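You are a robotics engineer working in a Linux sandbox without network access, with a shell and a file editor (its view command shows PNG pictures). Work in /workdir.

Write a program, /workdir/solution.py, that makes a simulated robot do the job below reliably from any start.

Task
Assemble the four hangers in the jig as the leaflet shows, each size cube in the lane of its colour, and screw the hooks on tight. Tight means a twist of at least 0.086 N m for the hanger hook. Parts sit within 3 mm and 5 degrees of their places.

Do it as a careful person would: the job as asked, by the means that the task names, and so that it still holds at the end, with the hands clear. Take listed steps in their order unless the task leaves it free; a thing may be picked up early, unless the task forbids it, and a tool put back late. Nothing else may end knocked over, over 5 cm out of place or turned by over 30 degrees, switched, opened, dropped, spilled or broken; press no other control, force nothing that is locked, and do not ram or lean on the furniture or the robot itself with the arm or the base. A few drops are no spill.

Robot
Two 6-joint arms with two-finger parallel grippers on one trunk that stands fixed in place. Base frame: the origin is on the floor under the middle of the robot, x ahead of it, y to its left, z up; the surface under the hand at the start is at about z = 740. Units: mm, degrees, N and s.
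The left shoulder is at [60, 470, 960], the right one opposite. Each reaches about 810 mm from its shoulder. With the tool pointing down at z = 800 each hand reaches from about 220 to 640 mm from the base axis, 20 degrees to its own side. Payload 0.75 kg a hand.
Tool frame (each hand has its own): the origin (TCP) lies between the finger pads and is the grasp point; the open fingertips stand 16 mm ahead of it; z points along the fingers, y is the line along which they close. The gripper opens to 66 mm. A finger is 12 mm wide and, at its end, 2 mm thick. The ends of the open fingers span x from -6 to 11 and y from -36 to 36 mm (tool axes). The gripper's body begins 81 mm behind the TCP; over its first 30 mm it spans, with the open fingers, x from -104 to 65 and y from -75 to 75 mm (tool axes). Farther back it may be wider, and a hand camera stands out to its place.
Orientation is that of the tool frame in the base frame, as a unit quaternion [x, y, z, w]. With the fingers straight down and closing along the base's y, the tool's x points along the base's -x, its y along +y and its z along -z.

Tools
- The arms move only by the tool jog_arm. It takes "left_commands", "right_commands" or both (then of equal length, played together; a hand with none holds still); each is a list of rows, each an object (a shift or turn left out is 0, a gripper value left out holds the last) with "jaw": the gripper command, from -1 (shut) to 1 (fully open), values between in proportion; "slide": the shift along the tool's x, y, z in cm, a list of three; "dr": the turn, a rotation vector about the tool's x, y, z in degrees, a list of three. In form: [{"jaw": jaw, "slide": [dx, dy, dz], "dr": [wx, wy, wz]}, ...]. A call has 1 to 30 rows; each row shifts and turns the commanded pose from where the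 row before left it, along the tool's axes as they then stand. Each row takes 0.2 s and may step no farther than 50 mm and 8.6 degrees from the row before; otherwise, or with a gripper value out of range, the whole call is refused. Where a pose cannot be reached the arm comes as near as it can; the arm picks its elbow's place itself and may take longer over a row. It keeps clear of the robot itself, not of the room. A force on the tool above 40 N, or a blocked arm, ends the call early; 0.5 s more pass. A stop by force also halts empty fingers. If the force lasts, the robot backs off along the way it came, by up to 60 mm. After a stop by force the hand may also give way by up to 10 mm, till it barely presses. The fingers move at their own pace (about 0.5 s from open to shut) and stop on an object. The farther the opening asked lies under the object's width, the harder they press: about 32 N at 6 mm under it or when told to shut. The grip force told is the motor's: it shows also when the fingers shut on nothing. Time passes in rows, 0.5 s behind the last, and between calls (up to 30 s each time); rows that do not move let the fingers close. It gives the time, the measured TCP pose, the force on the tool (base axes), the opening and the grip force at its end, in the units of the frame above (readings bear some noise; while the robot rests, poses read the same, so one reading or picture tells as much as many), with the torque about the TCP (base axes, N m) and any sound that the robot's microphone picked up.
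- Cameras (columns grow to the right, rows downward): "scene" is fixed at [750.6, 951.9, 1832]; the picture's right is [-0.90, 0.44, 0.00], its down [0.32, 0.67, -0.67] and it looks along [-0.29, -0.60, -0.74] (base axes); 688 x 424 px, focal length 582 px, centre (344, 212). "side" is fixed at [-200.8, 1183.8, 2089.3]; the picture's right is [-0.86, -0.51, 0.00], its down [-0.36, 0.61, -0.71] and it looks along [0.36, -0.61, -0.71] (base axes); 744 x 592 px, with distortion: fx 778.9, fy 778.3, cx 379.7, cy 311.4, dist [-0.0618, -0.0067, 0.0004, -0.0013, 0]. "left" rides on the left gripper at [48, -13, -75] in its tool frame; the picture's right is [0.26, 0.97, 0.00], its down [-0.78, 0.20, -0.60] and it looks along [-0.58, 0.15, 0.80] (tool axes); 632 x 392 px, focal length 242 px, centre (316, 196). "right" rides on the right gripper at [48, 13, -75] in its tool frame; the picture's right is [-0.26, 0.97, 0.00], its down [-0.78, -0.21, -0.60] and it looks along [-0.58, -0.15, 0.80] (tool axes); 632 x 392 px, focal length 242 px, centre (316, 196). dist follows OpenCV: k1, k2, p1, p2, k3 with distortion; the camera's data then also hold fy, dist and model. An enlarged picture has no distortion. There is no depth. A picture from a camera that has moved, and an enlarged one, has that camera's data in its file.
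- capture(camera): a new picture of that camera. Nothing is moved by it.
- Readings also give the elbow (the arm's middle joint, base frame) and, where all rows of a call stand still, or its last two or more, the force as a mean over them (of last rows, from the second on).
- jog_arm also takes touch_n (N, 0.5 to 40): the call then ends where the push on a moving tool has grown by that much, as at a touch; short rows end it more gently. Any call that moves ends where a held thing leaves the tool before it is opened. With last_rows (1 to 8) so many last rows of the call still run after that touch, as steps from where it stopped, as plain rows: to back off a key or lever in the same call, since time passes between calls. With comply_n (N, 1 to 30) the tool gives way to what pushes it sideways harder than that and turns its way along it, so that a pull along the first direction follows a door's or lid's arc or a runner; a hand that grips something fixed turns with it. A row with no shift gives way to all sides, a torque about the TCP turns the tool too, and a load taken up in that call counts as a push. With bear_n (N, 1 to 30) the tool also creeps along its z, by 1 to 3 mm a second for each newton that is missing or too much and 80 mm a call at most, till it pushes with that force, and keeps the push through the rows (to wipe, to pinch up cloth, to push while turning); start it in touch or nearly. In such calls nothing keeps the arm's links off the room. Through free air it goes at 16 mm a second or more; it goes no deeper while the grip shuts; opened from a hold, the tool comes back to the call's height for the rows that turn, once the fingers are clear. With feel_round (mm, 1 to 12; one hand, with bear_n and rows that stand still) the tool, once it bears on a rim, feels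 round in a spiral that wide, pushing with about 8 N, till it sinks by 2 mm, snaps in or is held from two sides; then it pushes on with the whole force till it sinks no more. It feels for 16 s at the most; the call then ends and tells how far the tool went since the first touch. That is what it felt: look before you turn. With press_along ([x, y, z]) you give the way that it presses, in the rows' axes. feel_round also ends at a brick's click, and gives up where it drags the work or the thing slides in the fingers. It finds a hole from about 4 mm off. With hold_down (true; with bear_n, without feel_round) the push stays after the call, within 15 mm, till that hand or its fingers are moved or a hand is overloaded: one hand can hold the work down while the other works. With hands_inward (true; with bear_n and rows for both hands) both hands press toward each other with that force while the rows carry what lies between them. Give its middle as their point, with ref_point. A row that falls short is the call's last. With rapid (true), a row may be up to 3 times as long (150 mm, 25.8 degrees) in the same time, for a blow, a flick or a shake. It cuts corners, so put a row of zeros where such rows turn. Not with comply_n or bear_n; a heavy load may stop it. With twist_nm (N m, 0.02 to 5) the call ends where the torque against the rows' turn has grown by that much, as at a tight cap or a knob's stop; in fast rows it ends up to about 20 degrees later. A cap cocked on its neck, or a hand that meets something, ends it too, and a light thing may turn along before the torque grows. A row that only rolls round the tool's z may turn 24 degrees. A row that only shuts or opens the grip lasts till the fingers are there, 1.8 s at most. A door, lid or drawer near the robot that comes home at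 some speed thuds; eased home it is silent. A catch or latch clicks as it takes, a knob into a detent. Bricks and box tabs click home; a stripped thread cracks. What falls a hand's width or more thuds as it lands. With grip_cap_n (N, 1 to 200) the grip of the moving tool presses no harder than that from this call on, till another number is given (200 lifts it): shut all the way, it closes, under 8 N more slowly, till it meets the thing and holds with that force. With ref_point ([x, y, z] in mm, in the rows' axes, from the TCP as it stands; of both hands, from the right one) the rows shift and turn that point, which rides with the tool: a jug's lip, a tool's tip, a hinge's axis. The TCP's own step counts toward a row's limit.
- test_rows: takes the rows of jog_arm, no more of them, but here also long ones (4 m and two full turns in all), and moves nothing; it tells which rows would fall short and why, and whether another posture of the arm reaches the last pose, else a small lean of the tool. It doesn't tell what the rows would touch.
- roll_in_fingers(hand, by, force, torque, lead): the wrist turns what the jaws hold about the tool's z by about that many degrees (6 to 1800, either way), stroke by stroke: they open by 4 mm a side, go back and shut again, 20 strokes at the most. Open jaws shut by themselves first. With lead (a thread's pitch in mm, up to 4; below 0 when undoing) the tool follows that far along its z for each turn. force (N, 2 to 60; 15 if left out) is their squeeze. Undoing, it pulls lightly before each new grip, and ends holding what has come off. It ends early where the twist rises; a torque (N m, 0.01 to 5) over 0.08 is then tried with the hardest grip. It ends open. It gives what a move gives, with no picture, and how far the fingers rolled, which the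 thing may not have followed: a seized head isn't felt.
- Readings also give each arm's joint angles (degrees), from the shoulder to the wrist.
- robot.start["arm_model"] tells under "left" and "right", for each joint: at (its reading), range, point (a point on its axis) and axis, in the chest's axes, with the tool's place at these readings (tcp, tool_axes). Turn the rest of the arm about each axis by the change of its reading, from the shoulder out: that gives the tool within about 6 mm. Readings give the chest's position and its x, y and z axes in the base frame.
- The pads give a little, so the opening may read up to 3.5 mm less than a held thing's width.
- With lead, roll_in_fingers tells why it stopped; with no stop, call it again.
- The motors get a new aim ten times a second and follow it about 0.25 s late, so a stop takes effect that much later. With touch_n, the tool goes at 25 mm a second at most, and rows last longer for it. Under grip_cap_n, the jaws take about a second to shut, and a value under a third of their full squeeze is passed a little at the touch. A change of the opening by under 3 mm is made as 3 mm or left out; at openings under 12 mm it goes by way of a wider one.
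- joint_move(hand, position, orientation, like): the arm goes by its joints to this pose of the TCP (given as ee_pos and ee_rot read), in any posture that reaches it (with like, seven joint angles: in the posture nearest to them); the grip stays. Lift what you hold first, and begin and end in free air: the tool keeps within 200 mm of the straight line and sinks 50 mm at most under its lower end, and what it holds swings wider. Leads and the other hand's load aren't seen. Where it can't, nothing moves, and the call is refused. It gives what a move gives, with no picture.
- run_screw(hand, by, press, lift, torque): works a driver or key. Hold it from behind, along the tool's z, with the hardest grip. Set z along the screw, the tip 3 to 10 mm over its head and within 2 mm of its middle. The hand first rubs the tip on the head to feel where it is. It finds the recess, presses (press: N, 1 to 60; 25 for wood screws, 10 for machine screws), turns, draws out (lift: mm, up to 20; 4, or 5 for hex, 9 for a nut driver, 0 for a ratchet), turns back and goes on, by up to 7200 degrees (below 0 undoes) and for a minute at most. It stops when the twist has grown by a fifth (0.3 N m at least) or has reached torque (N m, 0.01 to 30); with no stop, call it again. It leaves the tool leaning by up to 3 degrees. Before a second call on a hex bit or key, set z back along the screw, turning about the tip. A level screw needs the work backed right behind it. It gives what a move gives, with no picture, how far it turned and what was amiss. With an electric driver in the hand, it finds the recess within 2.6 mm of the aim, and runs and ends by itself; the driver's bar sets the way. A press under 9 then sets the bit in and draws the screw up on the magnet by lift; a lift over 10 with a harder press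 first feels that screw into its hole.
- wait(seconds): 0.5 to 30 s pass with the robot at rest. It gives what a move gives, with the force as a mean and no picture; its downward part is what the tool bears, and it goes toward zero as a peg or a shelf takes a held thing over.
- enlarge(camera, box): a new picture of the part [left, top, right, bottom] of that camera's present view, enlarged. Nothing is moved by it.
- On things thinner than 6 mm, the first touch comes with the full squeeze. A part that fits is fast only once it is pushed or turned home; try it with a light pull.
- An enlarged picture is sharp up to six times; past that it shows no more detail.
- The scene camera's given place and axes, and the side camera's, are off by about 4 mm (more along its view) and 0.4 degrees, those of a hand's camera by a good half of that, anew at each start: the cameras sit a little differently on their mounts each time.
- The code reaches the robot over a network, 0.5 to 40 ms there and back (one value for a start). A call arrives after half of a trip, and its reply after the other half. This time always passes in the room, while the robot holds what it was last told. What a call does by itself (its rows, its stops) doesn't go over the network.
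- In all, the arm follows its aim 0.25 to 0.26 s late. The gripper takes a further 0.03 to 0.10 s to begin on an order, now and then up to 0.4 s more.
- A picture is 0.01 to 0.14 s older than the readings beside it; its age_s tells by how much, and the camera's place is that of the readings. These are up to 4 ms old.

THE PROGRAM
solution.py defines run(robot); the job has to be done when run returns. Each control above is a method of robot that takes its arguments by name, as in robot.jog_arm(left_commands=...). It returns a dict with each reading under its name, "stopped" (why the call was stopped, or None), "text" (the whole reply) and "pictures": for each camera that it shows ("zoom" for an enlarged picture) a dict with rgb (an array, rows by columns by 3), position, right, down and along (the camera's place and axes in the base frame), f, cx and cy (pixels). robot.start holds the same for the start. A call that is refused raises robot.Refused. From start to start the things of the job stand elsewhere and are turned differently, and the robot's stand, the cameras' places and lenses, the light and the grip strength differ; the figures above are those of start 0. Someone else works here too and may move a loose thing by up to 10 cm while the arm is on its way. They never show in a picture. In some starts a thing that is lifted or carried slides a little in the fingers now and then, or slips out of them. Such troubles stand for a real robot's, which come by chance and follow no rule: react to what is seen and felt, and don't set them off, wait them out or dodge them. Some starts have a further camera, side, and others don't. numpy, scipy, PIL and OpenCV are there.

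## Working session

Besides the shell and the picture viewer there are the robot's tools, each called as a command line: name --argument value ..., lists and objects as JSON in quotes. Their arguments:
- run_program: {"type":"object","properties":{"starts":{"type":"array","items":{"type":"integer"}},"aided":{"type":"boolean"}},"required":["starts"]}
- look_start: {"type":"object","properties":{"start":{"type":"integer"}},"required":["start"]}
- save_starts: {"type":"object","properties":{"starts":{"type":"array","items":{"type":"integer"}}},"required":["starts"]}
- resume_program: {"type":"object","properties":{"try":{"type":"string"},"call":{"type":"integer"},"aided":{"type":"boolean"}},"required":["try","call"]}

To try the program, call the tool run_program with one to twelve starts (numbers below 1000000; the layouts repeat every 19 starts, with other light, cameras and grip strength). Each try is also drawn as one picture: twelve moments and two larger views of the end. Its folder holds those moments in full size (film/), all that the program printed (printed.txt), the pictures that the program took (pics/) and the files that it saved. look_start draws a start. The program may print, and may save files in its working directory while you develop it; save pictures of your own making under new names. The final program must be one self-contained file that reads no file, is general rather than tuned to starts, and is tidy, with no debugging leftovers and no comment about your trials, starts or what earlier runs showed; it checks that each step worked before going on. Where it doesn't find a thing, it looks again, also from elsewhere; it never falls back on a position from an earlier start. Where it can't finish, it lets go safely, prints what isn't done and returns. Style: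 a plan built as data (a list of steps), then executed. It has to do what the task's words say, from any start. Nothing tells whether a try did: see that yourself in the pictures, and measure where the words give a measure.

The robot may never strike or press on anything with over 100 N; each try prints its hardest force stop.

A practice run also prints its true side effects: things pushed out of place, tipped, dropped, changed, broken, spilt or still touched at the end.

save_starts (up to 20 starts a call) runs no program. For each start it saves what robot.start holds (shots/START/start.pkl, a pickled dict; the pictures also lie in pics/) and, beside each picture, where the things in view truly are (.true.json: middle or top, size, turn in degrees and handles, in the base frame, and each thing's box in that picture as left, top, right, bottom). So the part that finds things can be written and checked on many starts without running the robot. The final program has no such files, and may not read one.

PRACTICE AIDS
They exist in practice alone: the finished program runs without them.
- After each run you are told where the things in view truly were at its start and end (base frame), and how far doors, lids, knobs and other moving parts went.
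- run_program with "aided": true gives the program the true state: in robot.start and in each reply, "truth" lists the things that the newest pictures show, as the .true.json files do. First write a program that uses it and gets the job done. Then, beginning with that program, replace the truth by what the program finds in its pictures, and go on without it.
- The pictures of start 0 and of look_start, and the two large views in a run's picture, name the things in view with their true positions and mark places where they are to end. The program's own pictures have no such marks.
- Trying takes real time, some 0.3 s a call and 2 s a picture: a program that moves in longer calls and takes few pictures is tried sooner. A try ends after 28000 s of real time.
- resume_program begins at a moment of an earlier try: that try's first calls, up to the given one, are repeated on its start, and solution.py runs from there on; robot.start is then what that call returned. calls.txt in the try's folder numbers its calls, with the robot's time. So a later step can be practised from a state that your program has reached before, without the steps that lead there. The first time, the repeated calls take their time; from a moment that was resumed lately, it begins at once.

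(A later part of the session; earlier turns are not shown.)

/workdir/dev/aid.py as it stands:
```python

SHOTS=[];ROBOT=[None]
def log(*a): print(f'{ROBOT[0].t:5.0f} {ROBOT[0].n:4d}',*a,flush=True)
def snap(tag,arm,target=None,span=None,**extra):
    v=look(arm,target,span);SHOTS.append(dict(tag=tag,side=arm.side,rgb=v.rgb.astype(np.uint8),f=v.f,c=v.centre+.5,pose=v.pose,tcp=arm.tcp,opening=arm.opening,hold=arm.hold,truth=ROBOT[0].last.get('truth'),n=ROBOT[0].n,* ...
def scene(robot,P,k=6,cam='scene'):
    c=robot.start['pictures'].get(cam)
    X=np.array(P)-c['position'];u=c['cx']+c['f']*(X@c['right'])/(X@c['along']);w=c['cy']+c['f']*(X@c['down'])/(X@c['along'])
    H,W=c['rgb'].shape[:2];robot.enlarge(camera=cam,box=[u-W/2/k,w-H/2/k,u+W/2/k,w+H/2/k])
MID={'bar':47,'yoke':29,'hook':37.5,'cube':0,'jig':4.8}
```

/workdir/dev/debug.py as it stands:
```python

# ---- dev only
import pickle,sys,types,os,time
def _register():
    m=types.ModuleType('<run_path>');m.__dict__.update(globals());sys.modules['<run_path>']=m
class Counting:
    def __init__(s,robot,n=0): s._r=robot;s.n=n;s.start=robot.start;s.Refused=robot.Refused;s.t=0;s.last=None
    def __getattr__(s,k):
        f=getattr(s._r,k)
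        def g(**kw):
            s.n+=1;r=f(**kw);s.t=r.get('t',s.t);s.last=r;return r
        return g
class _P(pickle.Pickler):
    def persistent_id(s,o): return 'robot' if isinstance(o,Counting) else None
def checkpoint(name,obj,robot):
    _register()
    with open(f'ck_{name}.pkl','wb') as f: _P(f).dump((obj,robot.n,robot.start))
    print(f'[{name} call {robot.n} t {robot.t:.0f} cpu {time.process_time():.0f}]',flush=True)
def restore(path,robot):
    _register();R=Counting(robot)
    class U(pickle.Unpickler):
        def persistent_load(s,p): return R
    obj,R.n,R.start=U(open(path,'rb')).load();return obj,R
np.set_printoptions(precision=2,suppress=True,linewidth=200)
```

View /tmp/m.png

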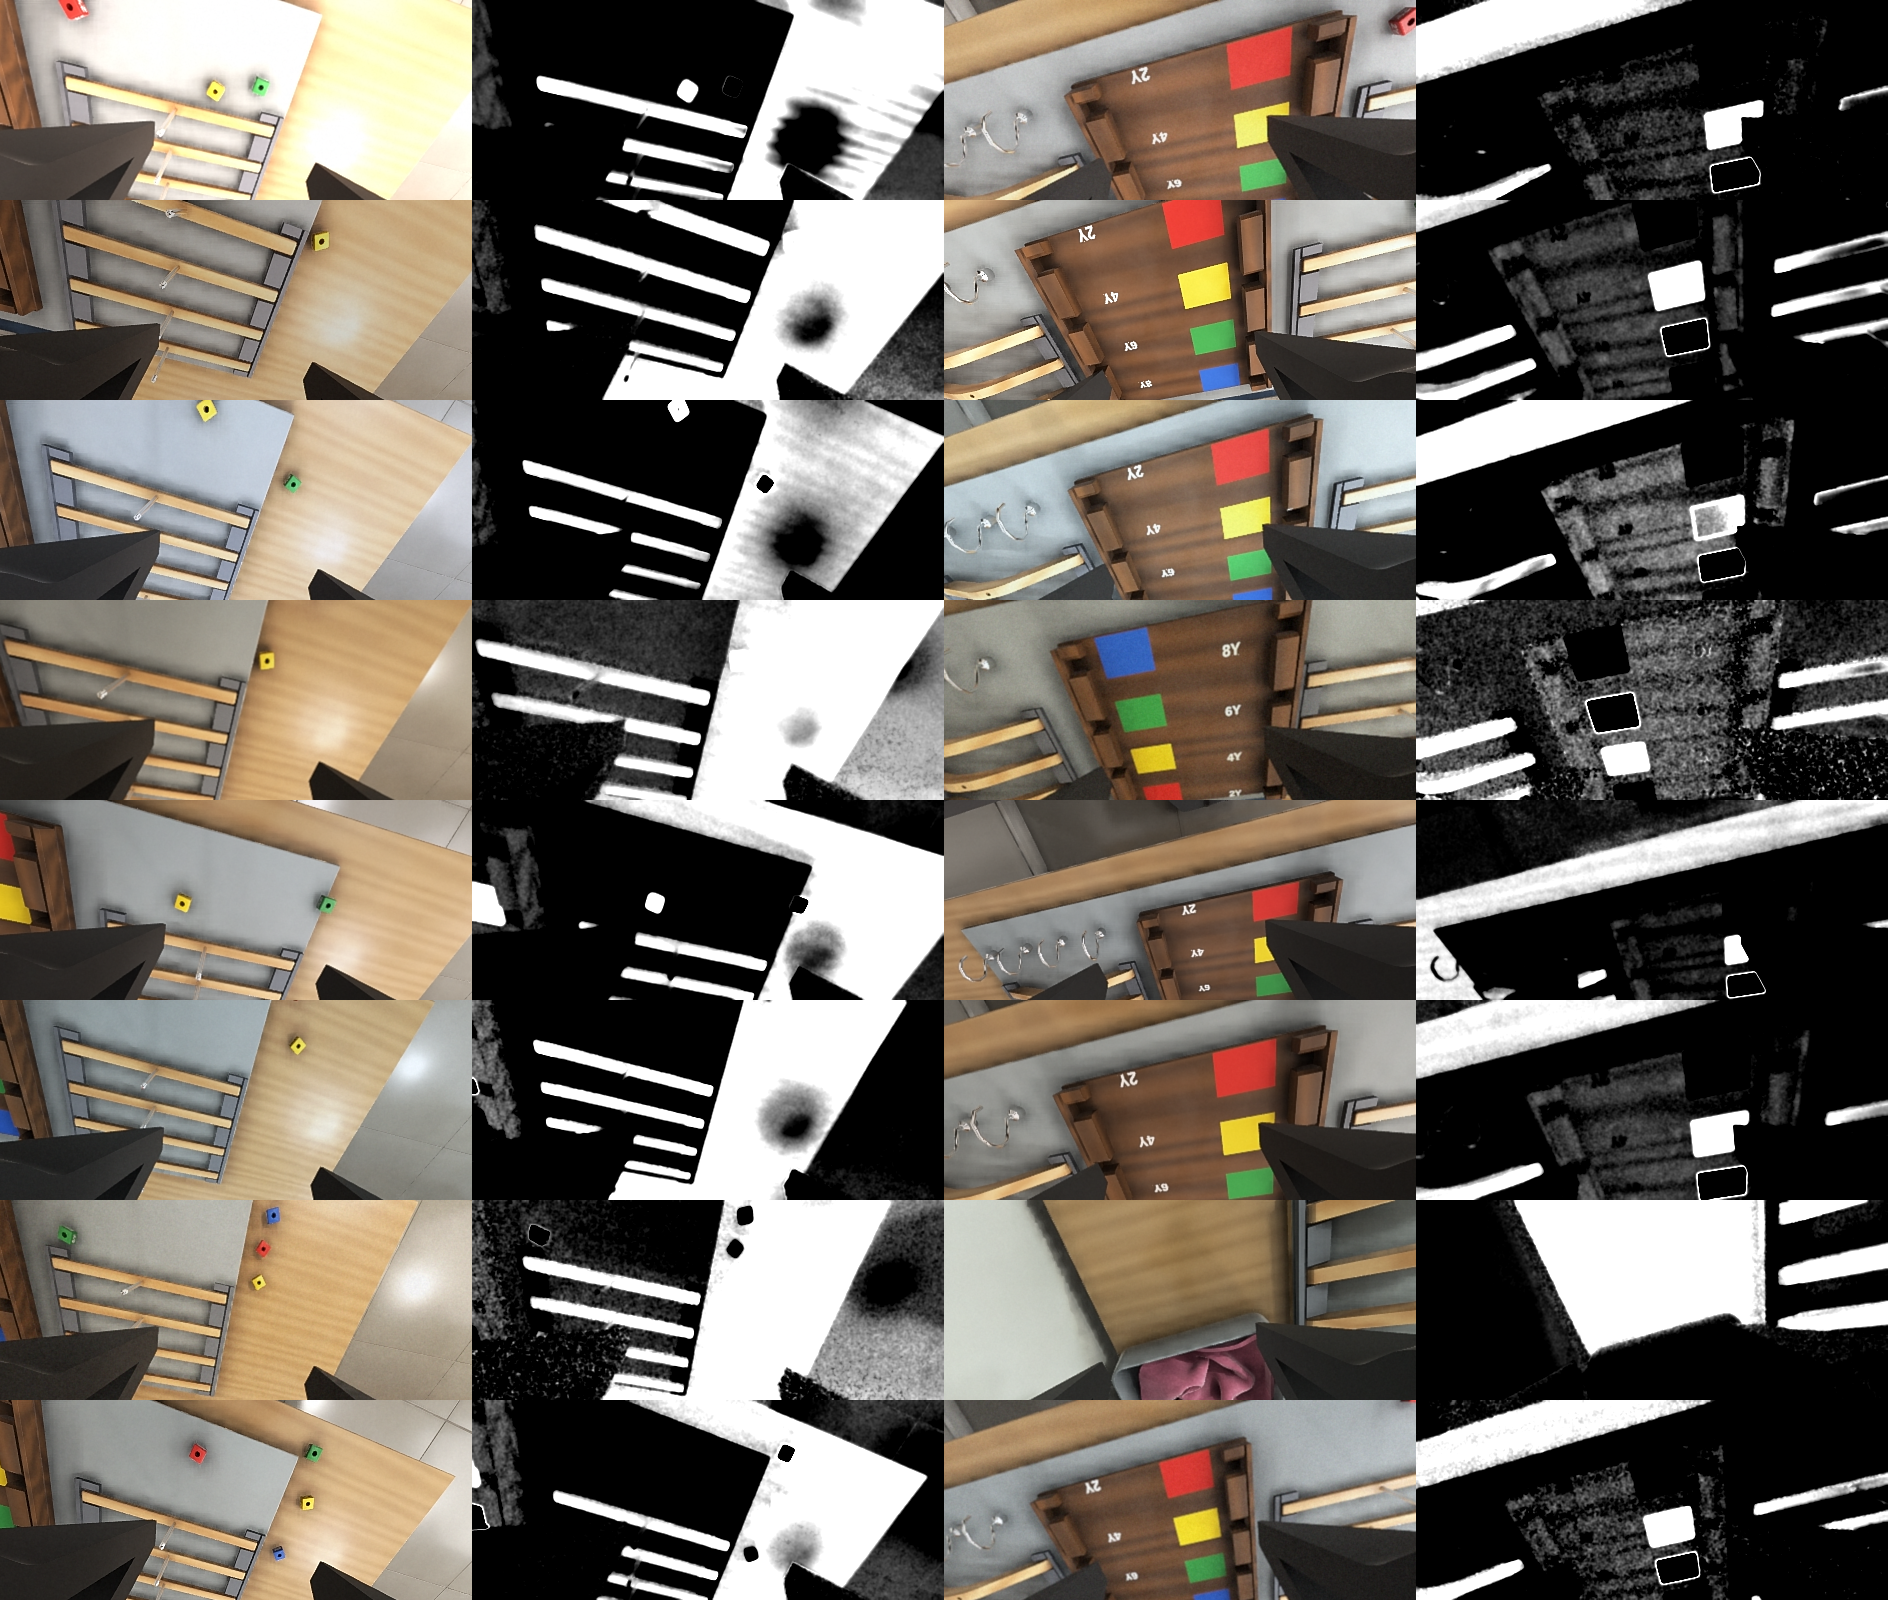

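```bash
cd /workdir; ls; wc -l src/* dev/*; cat mk.sh; cat src/10_geom.py src/15_shapes.py
```

```text
__pycache__
dev
dump.py
mk.sh
mont.py
pics
runs
shots
solution.py
src
start0
    124 src/10_geom.py
    154 src/15_shapes.py
    186 src/20_arm.py
    237 src/30_sight.py
     55 src/40_calib.py
    107 src/50_cell.py
    156 src/60_plan.py
    164 src/70_hands.py
     87 src/80_job.py
      0 dev/__pycache__
     10 dev/aid.py
     83 dev/aided.py
     71 dev/arm1.py
     41 dev/base0.py
     19 dev/cam0.py
     24 dev/debug.py
     28 dev/kin0.py
     31 dev/lib.py
     19 dev/plot.py
     79 dev/pnp0.py
      5 dev/probe1.py
     74 dev/probe2.py
     39 dev/probe3.py
     22 dev/probe4.py
     17 dev/probe5.py
     31 dev/probe6.py
   1863 total
#!/bin/bash
# mk.sh probe [checkpoint-file]
cd /workdir; (cat src/*.py dev/debug.py dev/aid.py; echo "RESUME='${2:+/workdir/runs/$2}'"; cat dev/$1.py) > solution.py; python3 -m py_compile solution.py
import math
from dataclasses import dataclass
from functools import lru_cache
from itertools import product

import cv2
import numpy as np
from scipy.optimize import least_squares
from scipy.spatial.transform import Rotation

RAD = math.pi / 180
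UP = np.array([0.0, 0.0, 1.0])


class Trouble(Exception):
    """A step did not work out; it may be tried again."""


# ---------------------------------------------------------------- geometry

def rot_x(a):
    c, s = math.cos(a), math.sin(a)
    return np.array([[1, 0, 0], [0, c, -s], [0, s, c]])


def rot_y(a):
    c, s = math.cos(a), math.sin(a)
    return np.array([[c, 0, s], [0, 1, 0], [-s, 0, c]])


def rot_z(a):
    c, s = math.cos(a), math.sin(a)
    return np.array([[c, -s, 0], [s, c, 0], [0, 0, 1]])


def rot_of(vector):
    return cv2.Rodrigues(np.asarray(vector, float))[0]


def rotvec(R):
    return Rotation.from_matrix(R).as_rotvec()


def pose(R=None, p=(0, 0, 0)):
    T = np.eye(4)
    if R is not None:
        T[:3, :3] = R
    T[:3, 3] = p
    return T


def flat_pose(p, yaw):
    return pose(rot_z(yaw), p)


def inv(T):
    return pose(T[:3, :3].T, -T[:3, :3].T @ T[:3, 3])


def apply(T, points):
    return np.asarray(points, float) @ T[:3, :3].T + T[:3, 3]


def shifted(T, d):
    """T moved by d, in the axes of the frame that T is given in."""
    return pose(T[:3, :3], T[:3, 3] + d)


def raised(T, dz):
    return shifted(T, dz * UP)


def nudged(T, x):
    """T moved by x[:3] and turned by x[3:] about its own origin, in its own axes."""
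    return T @ pose(rot_of(x[3:6]), x[:3])


def turned_about(T, point, angle):
    """T turned about the vertical through the point."""
    R = rot_z(angle)
    return pose(R, point - R @ point) @ T


def between(A, B, s):
    turn = rotvec(A[:3, :3].T @ B[:3, :3])
    return pose(A[:3, :3] @ rot_of(s * turn), (1 - s) * A[:3, 3] + s * B[:3, 3])


def gap(A, B):
    """Distance and angle between two poses."""
    return np.linalg.norm(A[:3, 3] - B[:3, 3]), np.linalg.norm(rotvec(A[:3, :3].T @ B[:3, :3]))


def yaw_of(T):
    return math.atan2(T[1, 0], T[0, 0])


def wrap(a, period=2 * math.pi):
    return (a + period / 2) % period - period / 2


def unit(v):
    return v / (np.linalg.norm(v, axis=-1, keepdims=True) + 1e-12)


def hand_axes(heading, tilt, roll=0.0):
    """Fingers down, then tilted to point towards the heading. The camera is on the low side."""
    return rot_z(heading) @ rot_y(math.pi - tilt) @ rot_z(roll)


def slopes(function, x):
    here = function(x)
    return np.array([function(x + d) - here for d in np.eye(len(x)) * 1e-6]).T / 1e-6


def camera_pose(picture):
    axes = np.array([picture['right'], picture['down'], picture['along']]).T
    return pose(Rotation.from_matrix(axes).as_matrix(), picture['position'])


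def eased(steps):
    """Shares of a way, for a move of about that many full steps that starts and ends gently."""
    count = 1 + int(1.5 * steps)
    return (1 - np.cos(np.arange(1, count + 1) * math.pi / count)) / 2


# ---------------------------------------------------------------- shapes

COLOURS = ('red', 'yellow', 'green', 'blue')
LANES = dict(zip(COLOURS, (-105.0, -35.0, 35.0, 105.0)))    # across the jig; its y runs along the lanes
LABELS = np.array([[-119.8, -59.25, 0], [-49.75, -59.6, 0], [20.35, -58.85, 0], [90.4, -58.75, 0]])
TABLE_Z, TRAY_Z, FLOOR_Z = 740.0, 752.0, 766.2
BLOCK_TOP = 24.0        # this and the next heights are above the jig's floor
BAR_TOP, YOKE_TOP, CUBE_TOP, STUD_TOP = 12.0, 70.0, 86.0, 94.0
LOOP_TOP, THREAD, PITCH = 73.0, 4.5, 0.8        # of a hook: the middle of its topmost wire, how far it screws down


@dataclass
class Piece:
    """A convex piece of a thing: the hull of its corners, padded by a radius."""
    corners: np.ndarray
    radius: float = 0.0
    paint: str = ''


def box(x, y, z, radius=0.0, paint=''):
    corners = np.array([[a, b, c] for a in x for b in y for c in z], float)
    return Piece(corners - radius * np.sign(corners - corners.mean(0)), radius, paint)


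def rod(a, b, radius, paint='chrome'):
    return Piece(np.array([a, b], float), radius, paint)


def ring(radius, z, sides=16):
    a = np.arange(sides) * 2 * math.pi / sides
    return np.c_[radius * np.cos(a), radius * np.sin(a), np.full(sides, z)]


def yoke_pieces():
    stations = np.array([[0, 34, 58], [13, 32.3, 58], [30, 30, 54], [52, 20.2, 44.2], [75, 10, 34], [97.5, 0, 24],
                         [121, 0, 13.5], [125, 0, 9]])      # along it, underside, top
    return [Piece(np.array([[x, side * s[0], z] for x in (-7, 7) for s in pair for z in s[1:]]), 0, 'wood')
            for side in (-1, 1) for pair in zip(stations, stations[1:])]


def hook_pieces():
    loop = [(20.3 * math.cos(a), 0, 53 + 20.3 * math.sin(a)) for a in np.arange(-58, 195, 36) * RAD]
    wire = [(0, 0, 18), (0, 0, 26.5)] + loop
    return ([Piece(np.r_[ring(6.5, 0), ring(6.5, 14.5), ring(3, 18)], 0, 'chrome')]
            + [rod(a, b, 1.9) for a, b in zip(wire, wire[1:])])


def bench_pieces():
    """The table, the tray with its racks, the leaflet and the bin, from the middle of the bars' rack."""
    racks = [box((-102, 102), (y + 103 * side, y + 135 * side), (TRAY_Z, TRAY_Z + 14))
             for y in (0, -606) for side in (-1, 1)]
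    leaflet = [box((x, 330), (-590, -125), (TABLE_Z, z)) for x, z in ((104, 754), (120, 790), (140, 850), (180, 920), (230, 1010))]
    return [box((-212, 103), (-744, 138), (TABLE_Z - 20, TRAY_Z)), box((-258, 700), (-950, 600), (0, TABLE_Z)),
            box((-10, 400), (-950, -768), (TABLE_Z, 812)), box((-258, 700), (-1000, -945), (0, 1500))] + racks + leaflet


def jig_pieces():
    gaps = [-124.5] + [x + d for x in LANES.values() for d in (-7.5, 7.5)] + [124.5]
    ends = [box(x, y, (0, BLOCK_TOP)) for side in (-1, 1)
            for x, y in [((-124.5, 124.5), (127 * side, 134 * side))]
            + [(pair, (104 * side, 126 * side)) for pair in zip(gaps[::2], gaps[1::2])]]
    return [box((-128, 128), (-135, 135), (TRAY_Z - FLOOR_Z, 0))] + ends


# A part's origin is on its axis, at its foot; a cube's is in its middle.
SHAPES = {
    'bar': [box((-7, 7), (y - 29, y + 29), (0, BAR_TOP), 2, 'wood') for y in np.linspace(-96, 96, 5)]
           + [rod((0, 0, BAR_TOP), (0, 0, STUD_TOP - 2.5), 2.5)],
    'yoke': yoke_pieces(),
    'cube': [box((-8, 8), (-8, 8), (-8, 8), 1)],
    'hook': hook_pieces(),
    'jig': jig_pieces(),
    'bench': bench_pieces(),
}
PATCHES = [box((x - 21, x + 21), (30, 90), (0,), 0, colour) for colour, x in LANES.items()]


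def grid(x, y, z, spacing):
    axes = [np.linspace(*span, 2 + int((span[1] - span[0]) / spacing)) for span in (x, y, z)]
    points = np.stack(np.meshgrid(*axes), -1).reshape(-1, 3)
    return points[((points == points.min(0)) | (points == points.max(0))).any(1)]


@lru_cache(None)
def hand_points(opening):
    """Points on the fingers and on the body of a hand, in the tool frame."""
    fingers = [(x, side * (opening / 2 + y), 16 - back) for side in (-1, 1)
               for back in (0, 4, 9, 15, 22, 30, 40, 52, 64, 76, 88)
               for x in np.linspace(max(-3 - 0.35 * back, -28), min(7.5 + 0.28 * back, 28), 3 + back // 12)
               for y in (0.1 * back, min(2 + 0.42 * back, 27))]
    return np.r_[fingers, HAND_BODY]


HAND_BODY = np.r_[grid((-24, 26), (-78, 78), (-114, -79), 17), grid((28, 67), (-25, 25), (-96, -72), 14),
                  grid((-106, -40), (-24, 24), (-135, -79), 24), grid((-38, 38), (-34, 34), (-235, -130), 26)]


@lru_cache(None)
def part_points(kind):
    """Points on a part, in its own frame."""
    points = []
    for piece in SHAPES[kind]:
        low, high = piece.corners.min(0) - piece.radius, piece.corners.max(0) + piece.radius
        points.append(piece.corners if kind in ('yoke', 'hook') else grid(*zip(low, high), 16))
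    return np.unique(np.concatenate(points), axis=0)


@dataclass(eq=False)
class Thing:
    kind: str
    pose: np.ndarray
    colour: str = ''
    pieces: list = None

    def __post_init__(self):
        self.pieces = self.pieces or SHAPES[self.kind]

    @property
    def place(self):
        return self.pose[:3, 3]


class Obstacles:
    """The boxes round the pieces of some things."""

    def __init__(self, things):
        found = [(thing.pose, piece.corners.min(0) - piece.radius, piece.corners.max(0) + piece.radius)
                 for thing in things for piece in thing.pieces]
        self.axes = np.array([T[:3, :3] for T, _, _ in found])
        self.middles = np.array([apply(T, (low + high) / 2) for T, low, high in found])
        self.halves = np.array([(high - low) / 2 for _, low, high in found])

    def local(self, points, chosen=slice(None)):
        return (points[None] - self.middles[chosen, None]) @ self.axes[chosen]

    def clearance(self, points, enough=40.0):
        """The least distance of the points from the boxes; below zero if one is inside."""
        low, high = points.min(0) - enough, points.max(0) + enough
        spans = np.einsum('bij,bj->bi', abs(self.axes), self.halves)
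        near = ((self.middles + spans > low) & (self.middles - spans < high)).all(1)
        if not near.any():
            return enough
        beyond = abs(self.local(points, near)) - self.halves[near, None]
        return min(enough, (np.linalg.norm(np.maximum(beyond, 0), axis=2) + np.minimum(beyond.max(2), 0)).min())

    def hide(self, eye, points):
        """Which of the points cannot be seen from the eye."""
        start = self.local(eye[None])
        way = self.local(points) - start + 1e-9
        a, b = (-self.halves[:, None] - start) / way, (self.halves[:, None] - start) / way
        enter, leave = np.minimum(a, b).max(2), np.maximum(a, b).min(2)
        return ((enter < leave) & (leave > 0) & (enter < 1 - 2 / np.linalg.norm(way, axis=2))).any(0)wc: dev/__pycache__: Is a directory
```

```bash
cd /workdir; cat src/20_arm.py src/30_sight.py
```

```text
# ---------------------------------------------------------------- the arms

class Arm:
    """One arm. Joint vectors are readings; poses are true ones, as far as the arm is calibrated."""

    JOINTS = [0, 1, 3, 4, 5, 6]
    LEAST_KNEE = 24 * RAD
    LEAST_WRIST = 12 * RAD

    def __init__(self, robot, side):
        self.robot, self.side = robot, side
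        model = robot.start['arm_model'][side]
        points = np.array(model['point'])[self.JOINTS]
        upper = points[2] - points[1]
        self.sense = model['axis'][0][2]
        self.shoulder = points[1] + np.round(robot.start['chest position'])
        self.upper = np.linalg.norm(upper)
        self.bend = math.atan2((rot_z(self.sense * model['at'][0] * RAD).T @ upper)[0], upper[2]) - model['at'][1] * RAD
        self.fore = np.linalg.norm(points[4] - points[2])
        self.hand = np.linalg.norm(model['tcp'] - points[4])
        self.limits = np.array(model['range'])[self.JOINTS] * RAD + np.array([5, -5]) * RAD
        self.limits[1, 1] += 3.5 * RAD
        self.limits[2, 0], self.limits[4, 0] = self.LEAST_KNEE, self.LEAST_WRIST
        self.errors = np.zeros(15)      # of the joints' zeros (6), the shoulder's place (3), the camera's mount (6)
        self.note(robot.start)
        self.whole_view = robot.start['pictures'][side]
        self.mount = inv(self.links(self.q)[2]) @ camera_pose(self.whole_view)
        self.aim = self.q - self.slack(self.q)[0]       # what the motors were last told
        self.wish = self.q.copy()                       # where that was meant to bring the joints
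        self.drift = np.zeros(6)
        self.load, self.hold = None, np.eye(4)          # the part in the fingers, and its pose in the tool frame

    def links(self, q):
        """Elbow, wrist and tool pose of the ideal arm."""
        base = rot_z(self.sense * q[0])
        elbow = self.shoulder + base @ rot_y(q[1] + self.bend)[:, 2] * self.upper
        fore = base @ rot_y(q[1] + q[2])
        wrist = elbow + fore[:, 2] * self.fore
        R = fore @ rot_z(self.sense * q[3]) @ rot_y(q[4]) @ rot_z(self.sense * q[5])
        return elbow, wrist, pose(R, wrist + R[:, 2] * self.hand)

    def tool(self, q, errors=None):
        errors = self.errors if errors is None else errors
        return shifted(self.links(q + errors[:6])[2], errors[6:9])

    @property
    def tcp(self):
        return self.tool(self.q)

    @property
    def lens(self):
        """The hand camera's pose in the tool frame."""
        return nudged(self.mount, self.errors[9:])

    def joints(self, T):
        """The readings at which the tool truly has this pose, or None if it is out of range."""
        w = T[:3, 3] - T[:3, 2] * self.hand - self.shoulder - self.errors[6:9]
        c = (w @ w - self.upper ** 2 - self.fore ** 2) / (2 * self.upper * self.fore)
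        if abs(c) > 1:
            return None
        knee, heading = math.acos(c), math.atan2(w[1], w[0])
        lift = (math.atan2(math.hypot(w[0], w[1]), w[2])
                - math.atan2(self.fore * math.sin(knee), self.upper + self.fore * c))
        M = (rot_z(heading) @ rot_y(lift + knee)).T @ T[:3, :3]
        q = np.array([self.sense * heading, lift - self.bend, knee + self.bend,
                      self.sense * math.atan2(M[1, 2], M[0, 2]), math.acos(min(1.0, M[2, 2])),
                      self.sense * math.atan2(M[2, 1], -M[2, 0])]) - self.errors[:6]
        return q if np.all((q > self.limits[:, 0]) & (q < self.limits[:, 1])) else None

    def posture(self, T):
        q = self.joints(T)
        if q is None:
            raise Trouble(f'the {self.side} arm does not reach')
        return q

    def bearing(self, point):
        return math.atan2(point[1] - self.shoulder[1], point[0] - self.shoulder[0])

    def slack(self, q):
        """How far the joints sag from their aim, and how far friction makes them trail it."""
        lever = math.sin(q[1] + self.bend) + 0.6 * math.sin(q[1] + q[2])
        return (np.array([0, lever, 0.35, 0, 0.1, 0]) * RAD,
                np.array([0.17, 0.25 + 0.52 * lever, 0.38, 0.05, 0.08, 0]) * RAD)

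    def note(self, reply):
        """Takes in a reply. The rounded joint angles are sharpened with the tool's and the elbow's readings."""
        read = {key[len(self.side) + 1:]: value for key, value in reply.items() if key.startswith(self.side)}
        rough = np.array(read['joint angles'])[self.JOINTS] * RAD
        axes = Rotation.from_quat(read['ee_rot']).as_matrix()

        def misfit(q):
            elbow, _, T = self.links(q)
            return np.r_[(q - rough) / (0.04 * RAD), (T[:3, 3] - read['ee_pos']) / 0.06,
                         (elbow - read['elbow']) / 0.15, rotvec(axes.T @ T[:3, :3]) / (0.05 * RAD)]

        self.q = rough - np.linalg.lstsq(slopes(misfit, rough), misfit(rough), rcond=None)[0]
        self.opening = read['finger_gap']
        self.force, self.moment = np.array(read['ft_force']), np.array(read['moment'])

    def rows(self, path):
        """Rows that take the joints along the path, with sag and friction allowed for."""
        rows = []
        for q in path:
            sag, friction = self.slack(q)
            aim = q - sag + friction * np.clip((q - self.wish) / (0.04 * RAD), -1, 1) - self.drift
            length, angle = gap(self.links(self.aim)[2], self.links(aim)[2])
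            for step in np.linspace(self.aim, aim, 2 + int(max(length / 45, angle / (8 * RAD))))[1:]:
                move = inv(self.links(self.aim)[2]) @ self.links(step)[2]
                rows.append({'slide': (move[:3, 3] / 10).tolist(), 'dr': (rotvec(move[:3, :3]) / RAD).tolist()})
                self.aim = step
            self.wish = np.array(q)
        return rows

    def play(self, rows, **options):
        for first in range(0, len(rows), 30):
            reply = self.robot.jog_arm(**{self.side + '_commands': rows[first:first + 30]}, **options)
            self.note(reply)
            if reply['stopped']:
                self.aim, self.wish = self.q - self.slack(self.q)[0], self.q.copy()
                raise Trouble(f"the {self.side} arm was stopped: {reply['stopped']}")

    def follow(self, path, learn=0.0, rest=0):
        """Moves along the path. In free air, a share of the miss is learnt for the next move."""
        self.wish = self.q.copy()
        self.play(self.rows(path) + [{}] * rest)
        self.drift += learn * (self.q - self.wish)

    def straight(self, start, goal, step=10.0):
        length, angle = gap(start, goal)
        return [self.posture(between(start, goal, share)) for share in eased(max(length / step, angle / (5 * RAD)))]

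    def glide(self, goal, step=10.0, learn=0.0, rest=0):
        self.follow(self.straight(self.tcp, goal, step), learn, rest)

    def settle(self, goal, within=0.6, point=(0, 0, 0)):
        """Homes in on the goal, in free air, till a point of the tool frame is that near its place sideways."""
        for _ in range(6):
            self.glide(goal, learn=0.35)
            miss = apply(self.tcp, point) - apply(goal, point)
            if np.linalg.norm(miss[:2]) < within and abs(miss[2]) < 2 * within:
                break

    def spin(self, angles, **options):
        """Rolls the last joint alone, by one angle a row. Tells whether it got there without a stop."""
        reply = self.robot.jog_arm(**{self.side + '_commands': [{'dr': [0, 0, a / RAD]} for a in angles]}, **options)
        self.note(reply)
        self.aim[5] += self.sense * sum(angles)
        if reply['stopped']:
            self.aim = self.q - self.slack(self.q)[0]
        return not reply['stopped']

    @property
    def twist(self):
        """The torque against a roll that does up a screw."""
        return -self.moment @ self.tcp[:3, 2]

    def jaws(self, opening, **options):
        self.play([{'jaw': float(np.clip(opening / 33 - 1, -1, 1))}], **options)

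    def lifted(self, q, rise):
        """The joints for a hand that much higher, drawn in as far as the reach demands."""
        T = raised(self.tool(q), rise)
        inward = -rot_z(self.bearing(T[:3, 3] - T[:3, 2] * self.hand))[:, 0]
        options = (self.joints(shifted(T, back * inward)) for back in range(0, 200, 10))
        return next((option for option in options if option is not None), None)

    def strain(self, q):
        """How awkward a posture is: zero in mid range, growing towards the limits and the stretched arm."""
        room = np.minimum(q - self.limits[:, 0], self.limits[:, 1] - q) / RAD
        return float((np.maximum(1 - room / [10, 12, 24, 50, 20, 25], 0) ** 2).sum())

    def points(self, T, opening=None, hold=None, kind=None):
        """Points on the hand at pose T, and on what it holds."""
        if hold is None and opening is None and self.load:
            hold, kind = self.hold, self.load.kind
        points = hand_points(round(self.opening if opening is None else opening))
        return apply(T, points if hold is None else np.r_[points, apply(hold, part_points(kind))])

    def reset_aim(self):
        """Tells the motors their aim outright, which rows alone cannot. Only in free air."""
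        self.aim, self.drift = self.q - self.slack(self.q)[0], np.zeros(6)
        T = self.links(self.aim)[2]
        self.note(self.robot.joint_move(hand=self.side, position=T[:3, 3].tolist(),
                                        orientation=Rotation.from_matrix(T[:3, :3]).as_quat().tolist()))


# ---------------------------------------------------------------- pictures

class View:
    """A picture with the true pose of its camera."""

    def __init__(self, picture, T, mount):
        self.rgb = np.asarray(picture['rgb'], np.float32)
        self.f, self.centre = picture['f'], np.array([picture['cx'], picture['cy']]) - 0.5
        self.size = np.array(self.rgb.shape[1::-1])
        self.pose, self.mount = T, mount
        self.tints = {}

    @property
    def eye(self):
        return self.pose[:3, 3]

    def depth(self, points):
        return (points - self.eye) @ self.pose[:3, 2]

    def project(self, points):
        seen = (points - self.eye) @ self.pose[:3, :3]
        return seen[..., :2] / np.maximum(seen[..., 2:], 1) * self.f + self.centre

    def shows(self, pixels, border=0):
        return ((pixels > border) & (pixels < self.size - 1 - border)).all(-1)

    def hit(self, pixels, z):
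        """Where the pixels' rays meet the level plane at height z."""
        flat = (np.asarray(pixels, float) - self.centre) / self.f
        rays = np.concatenate([flat, np.ones_like(flat[..., :1])], -1) @ self.pose[:3, :3].T
        return self.eye + rays * ((z - self.eye[2]) / np.minimum(rays[..., 2:], -1e-3))

    def tint(self, paint):
        if paint not in self.tints:
            self.tints[paint] = tint(cv2.GaussianBlur(self.rgb, (0, 0), 0.7), paint)
        return self.tints[paint]


def look(arm, target=None, span=None):
    """A picture by the arm's camera; with a target, enlarged to show span (mm) round it."""
    picture, whole = None, arm.whole_view
    if target is not None:
        seen = apply(inv(arm.tcp @ arm.lens), target)
        size = np.array(whole['rgb'].shape[1::-1])
        half = size / 2 * np.clip(span * whole['f'] / max(seen[2], 1) / size[1], 1 / 6, 1)
        middle = np.clip(seen[:2] / max(seen[2], 1) * whole['f'] + [whole['cx'], whole['cy']], half, size - half)
        if half[0] < 0.45 * size[0]:
            frame = np.r_[middle - half, middle + half].tolist()
            picture = arm.robot.enlarge(camera=arm.side, box=frame)['pictures']['zoom']
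    picture = picture or arm.robot.capture(camera=arm.side)['pictures'][arm.side]
    mount = inv(arm.links(arm.q)[2]) @ camera_pose(picture)
    return View(picture, arm.tcp @ nudged(mount, arm.errors[9:]), mount)


def tint(rgb, paint):
    """How strongly the colours lean to a paint: about 0.4 or more for the paint itself, about 0 for all else."""
    r, g, b = np.moveaxis(rgb, -1, 0)
    lean = {'red': lambda: np.minimum(r - g, r - 2.5 * g + 1.5 * b),
            'yellow': lambda: np.minimum(r - b, g - b - 1.3 * (r - g)),
            'green': lambda: g - np.maximum(r, b),
            'blue': lambda: b - np.maximum(r, g),
            'wood': lambda: g - b}[paint]()
    return np.maximum(lean, 0) / (rgb.max(-1) + 30)


def sample(image, pixels):
    pixels = pixels.astype(np.float32)
    return cv2.remap(image, pixels[..., 0], pixels[..., 1], cv2.INTER_LINEAR)


def outline(view, pieces, T, spacing=4):
    """Points on the outline of the pieces (in their frame), its outward normals in the picture, and their pieces."""
    eye = apply(inv(T), view.eye)
    points, normals, owners, hulls = [], [], [], []
    for index, piece in enumerate(pieces):
        world = apply(T, piece.corners)
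        if view.depth(world).min() < 15:
            continue
        pixels = view.project(world)
        order = cv2.convexHull(pixels.astype(np.float32), returnPoints=False)[:, 0]
        if len(order) < 2:
            continue
        a, b = piece.corners[order], piece.corners[np.roll(order, -1)]
        along = pixels[np.roll(order, -1)] - pixels[order]
        outward = unit(np.cross(b - eye, a - eye))
        hulls.append((index, outward, piece.radius))
        for k, length in enumerate(np.linalg.norm(along, axis=1)):
            count = min(int(length / spacing + 0.5), 30)
            share = (np.arange(count)[:, None] + 0.5) / max(count, 1)
            points.append(a[k] + share * (b[k] - a[k]) + piece.radius * outward[k])
            normals.append(np.tile([along[k, 1] / length, -along[k, 0] / length], (count, 1)))
            owners.append(np.full(count, index))
    if not points:
        return np.zeros((0, 3)), np.zeros((0, 2)), np.zeros(0, int)
    points, normals, owners = np.concatenate(points), np.concatenate(normals), np.concatenate(owners)
    free = view.shows(view.project(apply(T, points)), 4)
    probes = apply(inv(T), view.eye + np.c_[(view.project(apply(T, points)) + 1.5 * normals - view.centre) / view.f,
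                                            np.ones(len(points))] @ view.pose[:3, :3].T
                   * view.depth(apply(T, points))[:, None]) - eye
    for index, outward, radius in hulls:
        if len(outward) > 2:
            free &= (owners == index) | ((probes @ outward.T).max(1) > radius)
    return points[free], normals[free], owners[free]


def edges(view, pieces, T, reach, screens=None):
    """Seeks the outline within reach (mm) of where it should be: its points, their pixels, normals, share found."""
    points, normals, owners = outline(view, pieces, T)
    paints = np.array([piece.paint for piece in pieces])[owners]
    wanted = paints != 'chrome'
    if screens is not None and len(points):
        wanted &= ~screens.hide(view.eye, apply(T, points))
    points, normals, paints = points[wanted], normals[wanted], paints[wanted]
    if not len(points):
        return points, normals, normals, 0
    world = apply(T, points)
    pixels = view.project(world)
    limit = np.maximum(reach * view.f / view.depth(world), 2.5)
    steps = np.arange(-math.ceil(min(limit.max(), 90)) - 4, math.ceil(min(limit.max(), 90)) + 4.1)
    lines = pixels[:, None] + steps[:, None] * normals[:, None]
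    inside = np.zeros(lines.shape[:2], np.float32)
    for paint in set(paints):
        inside[paints == paint] = sample(view.tint(paint), lines[paints == paint])
    drop = cv2.filter2D(inside, -1, np.array([[1, 1, 1, 1, 0, -1, -1, -1, -1]], np.float32) / 4)
    score = np.where(abs(steps) <= limit[:, None], drop * (1 - 0.3 * abs(steps) / limit[:, None]), -1)
    best = score.argmax(1)
    pixels = pixels + steps[best, None] * normals
    fine = np.arange(-4, 4.1, 0.5)
    profile = sample(view.rgb, pixels[:, None] + fine[:, None] * normals[:, None])
    within, without = profile[:, :3].mean(1), profile[:, -3:].mean(1)
    contrast = within - without
    share = ((profile - without[:, None]) * contrast[:, None]).sum(2) / ((contrast ** 2).sum(1)[:, None] + 1)
    pixels = pixels + (share.clip(0, 1).sum(1) * 0.5 - 4.25)[:, None] * normals
    good = ((drop[np.arange(len(best)), best] > 0.12) & view.shows(pixels, 5) & (np.linalg.norm(contrast, axis=1) > 20)
            & ~finger_like(without))
    return points[good], pixels[good], normals[good], len(points)


def finger_like(rgb):
    return (rgb.max(-1) < 80) & (rgb.max(-1) - rgb.min(-1) < 0.3 * rgb.max(-1) + 3)


@dataclass
class Fit:
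    pose: np.ndarray
    weight: np.ndarray      # the inverse covariance of a nudge of the pose, from the pictures alone
    agreeing: int
    sought: int


def track(views, pieces, T, spread, reaches, screens=None, marks=None):
    """Fits a pose to the outline in the views. The spread (mm and degrees, own axes) tells how far off T may be."""
    prior = np.diag(1 / (np.array(spread) * [1, 1, 1, RAD, RAD, RAD]) ** 2)
    x = np.zeros(6)
    for reach in reaches:
        found = [(view, *edges(view, pieces, nudged(T, x), reach, screens)) for view in views]
        if marks and reach < 3:
            found += [(view, *marks(view, nudged(T, x))) for view in views]
        if sum(len(entry[1]) for entry in found) < 6:
            return Fit(T, np.zeros((6, 6)), 0, max(1, sum(entry[4] for entry in found)))

        def misses(y):
            return np.concatenate([((view.project(apply(nudged(T, y), points)) - pixels) * normals).sum(1)
                                   for view, points, pixels, normals, _ in found])

        per_mm = np.concatenate([entry[0].f / entry[0].depth(apply(T, entry[1])) for entry in found])
        scale = np.maximum(0.2 * reach * per_mm, 0.5)
        for _ in range(4):
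            miss, J = misses(x), slopes(misses, x)
            trust = 1 / (scale ** 2 + miss ** 2) / 4
            weight = J.T @ (J * trust[:, None])
            x = x - np.linalg.solve(weight + prior, J.T @ (trust * miss) + prior @ x)
    return Fit(nudged(T, x), weight, int((abs(misses(x)) < 2.5 * scale).sum()), sum(entry[4] for entry in found))


def blobs(view, paint, z):
    """Middle and area, on the level plane at z, of each whole blob of a paint."""
    masks = [(view.tint(paint) > level).astype(np.uint8) for level in (0.18, 0.27, 0.36, 0.45)]
    found = []
    for contour in [c for mask in masks for c in cv2.findContours(mask, cv2.RETR_EXTERNAL, cv2.CHAIN_APPROX_NONE)[0]]:
        if len(contour) >= 8 and view.shows(contour[:, 0], 1).all():
            moments = cv2.moments(view.hit(cv2.convexHull(contour)[:, 0], z)[:, :2].astype(np.float32))
            if moments['m00'] > 1:
                found.append((np.array([moments['m10'] / moments['m00'], moments['m01'] / moments['m00'], z]),
                              moments['m00']))
    return found


def label_marks(view, T):
    """The middles of the jig's white labels, in the form that edges gives."""
    points, pixels = [], []
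    for label in LABELS:
        middle = label
        for half in ((12, 16), (8.5, 13), (8.5, 13)):
            spots = middle + np.stack(np.meshgrid(*[np.arange(-h, h + 0.1, 0.4) for h in half], [0]), -1)[:, :, 0]
            at = view.project(apply(T, spots))
            rgb = sample(view.rgb, at)
            white = np.maximum(rgb[..., 2] - 1.15 * np.percentile(rgb[..., 2], 45) - 3, 0) * (spots[..., 0] > -127.5)
            middle = (spots * white[..., None]).sum((0, 1)) / white.sum() if white.sum() > 1 else middle
        extent = np.sqrt(((spots - middle) ** 2 * white[..., None]).sum((0, 1)) / max(white.sum(), 1))
        if (view.shows(at, 1).all() and 2.8 < extent[0] < 4.3 and 4.6 < extent[1] < 6.2
                and (rgb[..., 0] < 0.55 * np.median(rgb[..., 0])).mean() < 0.003):
            points += [label] * 16
            pixels += [view.project(apply(T, middle))] * 16
    return np.reshape(points, (-1, 3)), np.reshape(pixels, (-1, 2)), np.tile(np.eye(2), (len(points) // 2, 1)), len(points)


def spot_jig(view):
    """The jig's rough pose, from its row of colour patches; None if fewer than three show."""
    spots = [(LANES[colour], middle) for colour in COLOURS for middle, area in blobs(view, colour, FLOOR_Z)
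             if 1200 < area < 4500]
    best = []
    for lane_a, a in spots:
        for lane_b, b in spots:
            if lane_b > lane_a and 0.8 < np.linalg.norm(b - a) / (lane_b - lane_a) < 1.25:
                row = sorted({lane: p for lane, p in spots
                              if np.linalg.norm(a + (b - a) * (lane - lane_a) / (lane_b - lane_a) - p) < 15}.items())
                best = max(best, row, key=len)
    if len(best) < 3:
        return None
    across = best[-1][1] - best[0][1]
    R = rot_z(math.atan2(across[1], across[0]))
    return pose(R, np.mean([p - R @ (lane, 60, 0) for lane, p in best], axis=0))


def measure_empty_jig(view):
    """The pose of the empty jig in a view whose own pose may be some degrees off."""
    rough = spot_jig(view)
    if rough is None:
        return None
    for reaches, marks in (((14, 8, 4), None), ((4, 2, 1, 1), label_marks)):
        blocks = Obstacles([Thing('jig', rough, pieces=SHAPES['jig'][1:])])
        fit = track([view], PATCHES, rough, (20, 20, 20, 5, 5, 5), reaches, blocks, marks)
        rough = fit.pose
    return fit if fit.agreeing > max(60, 0.5 * fit.sought) else None
```

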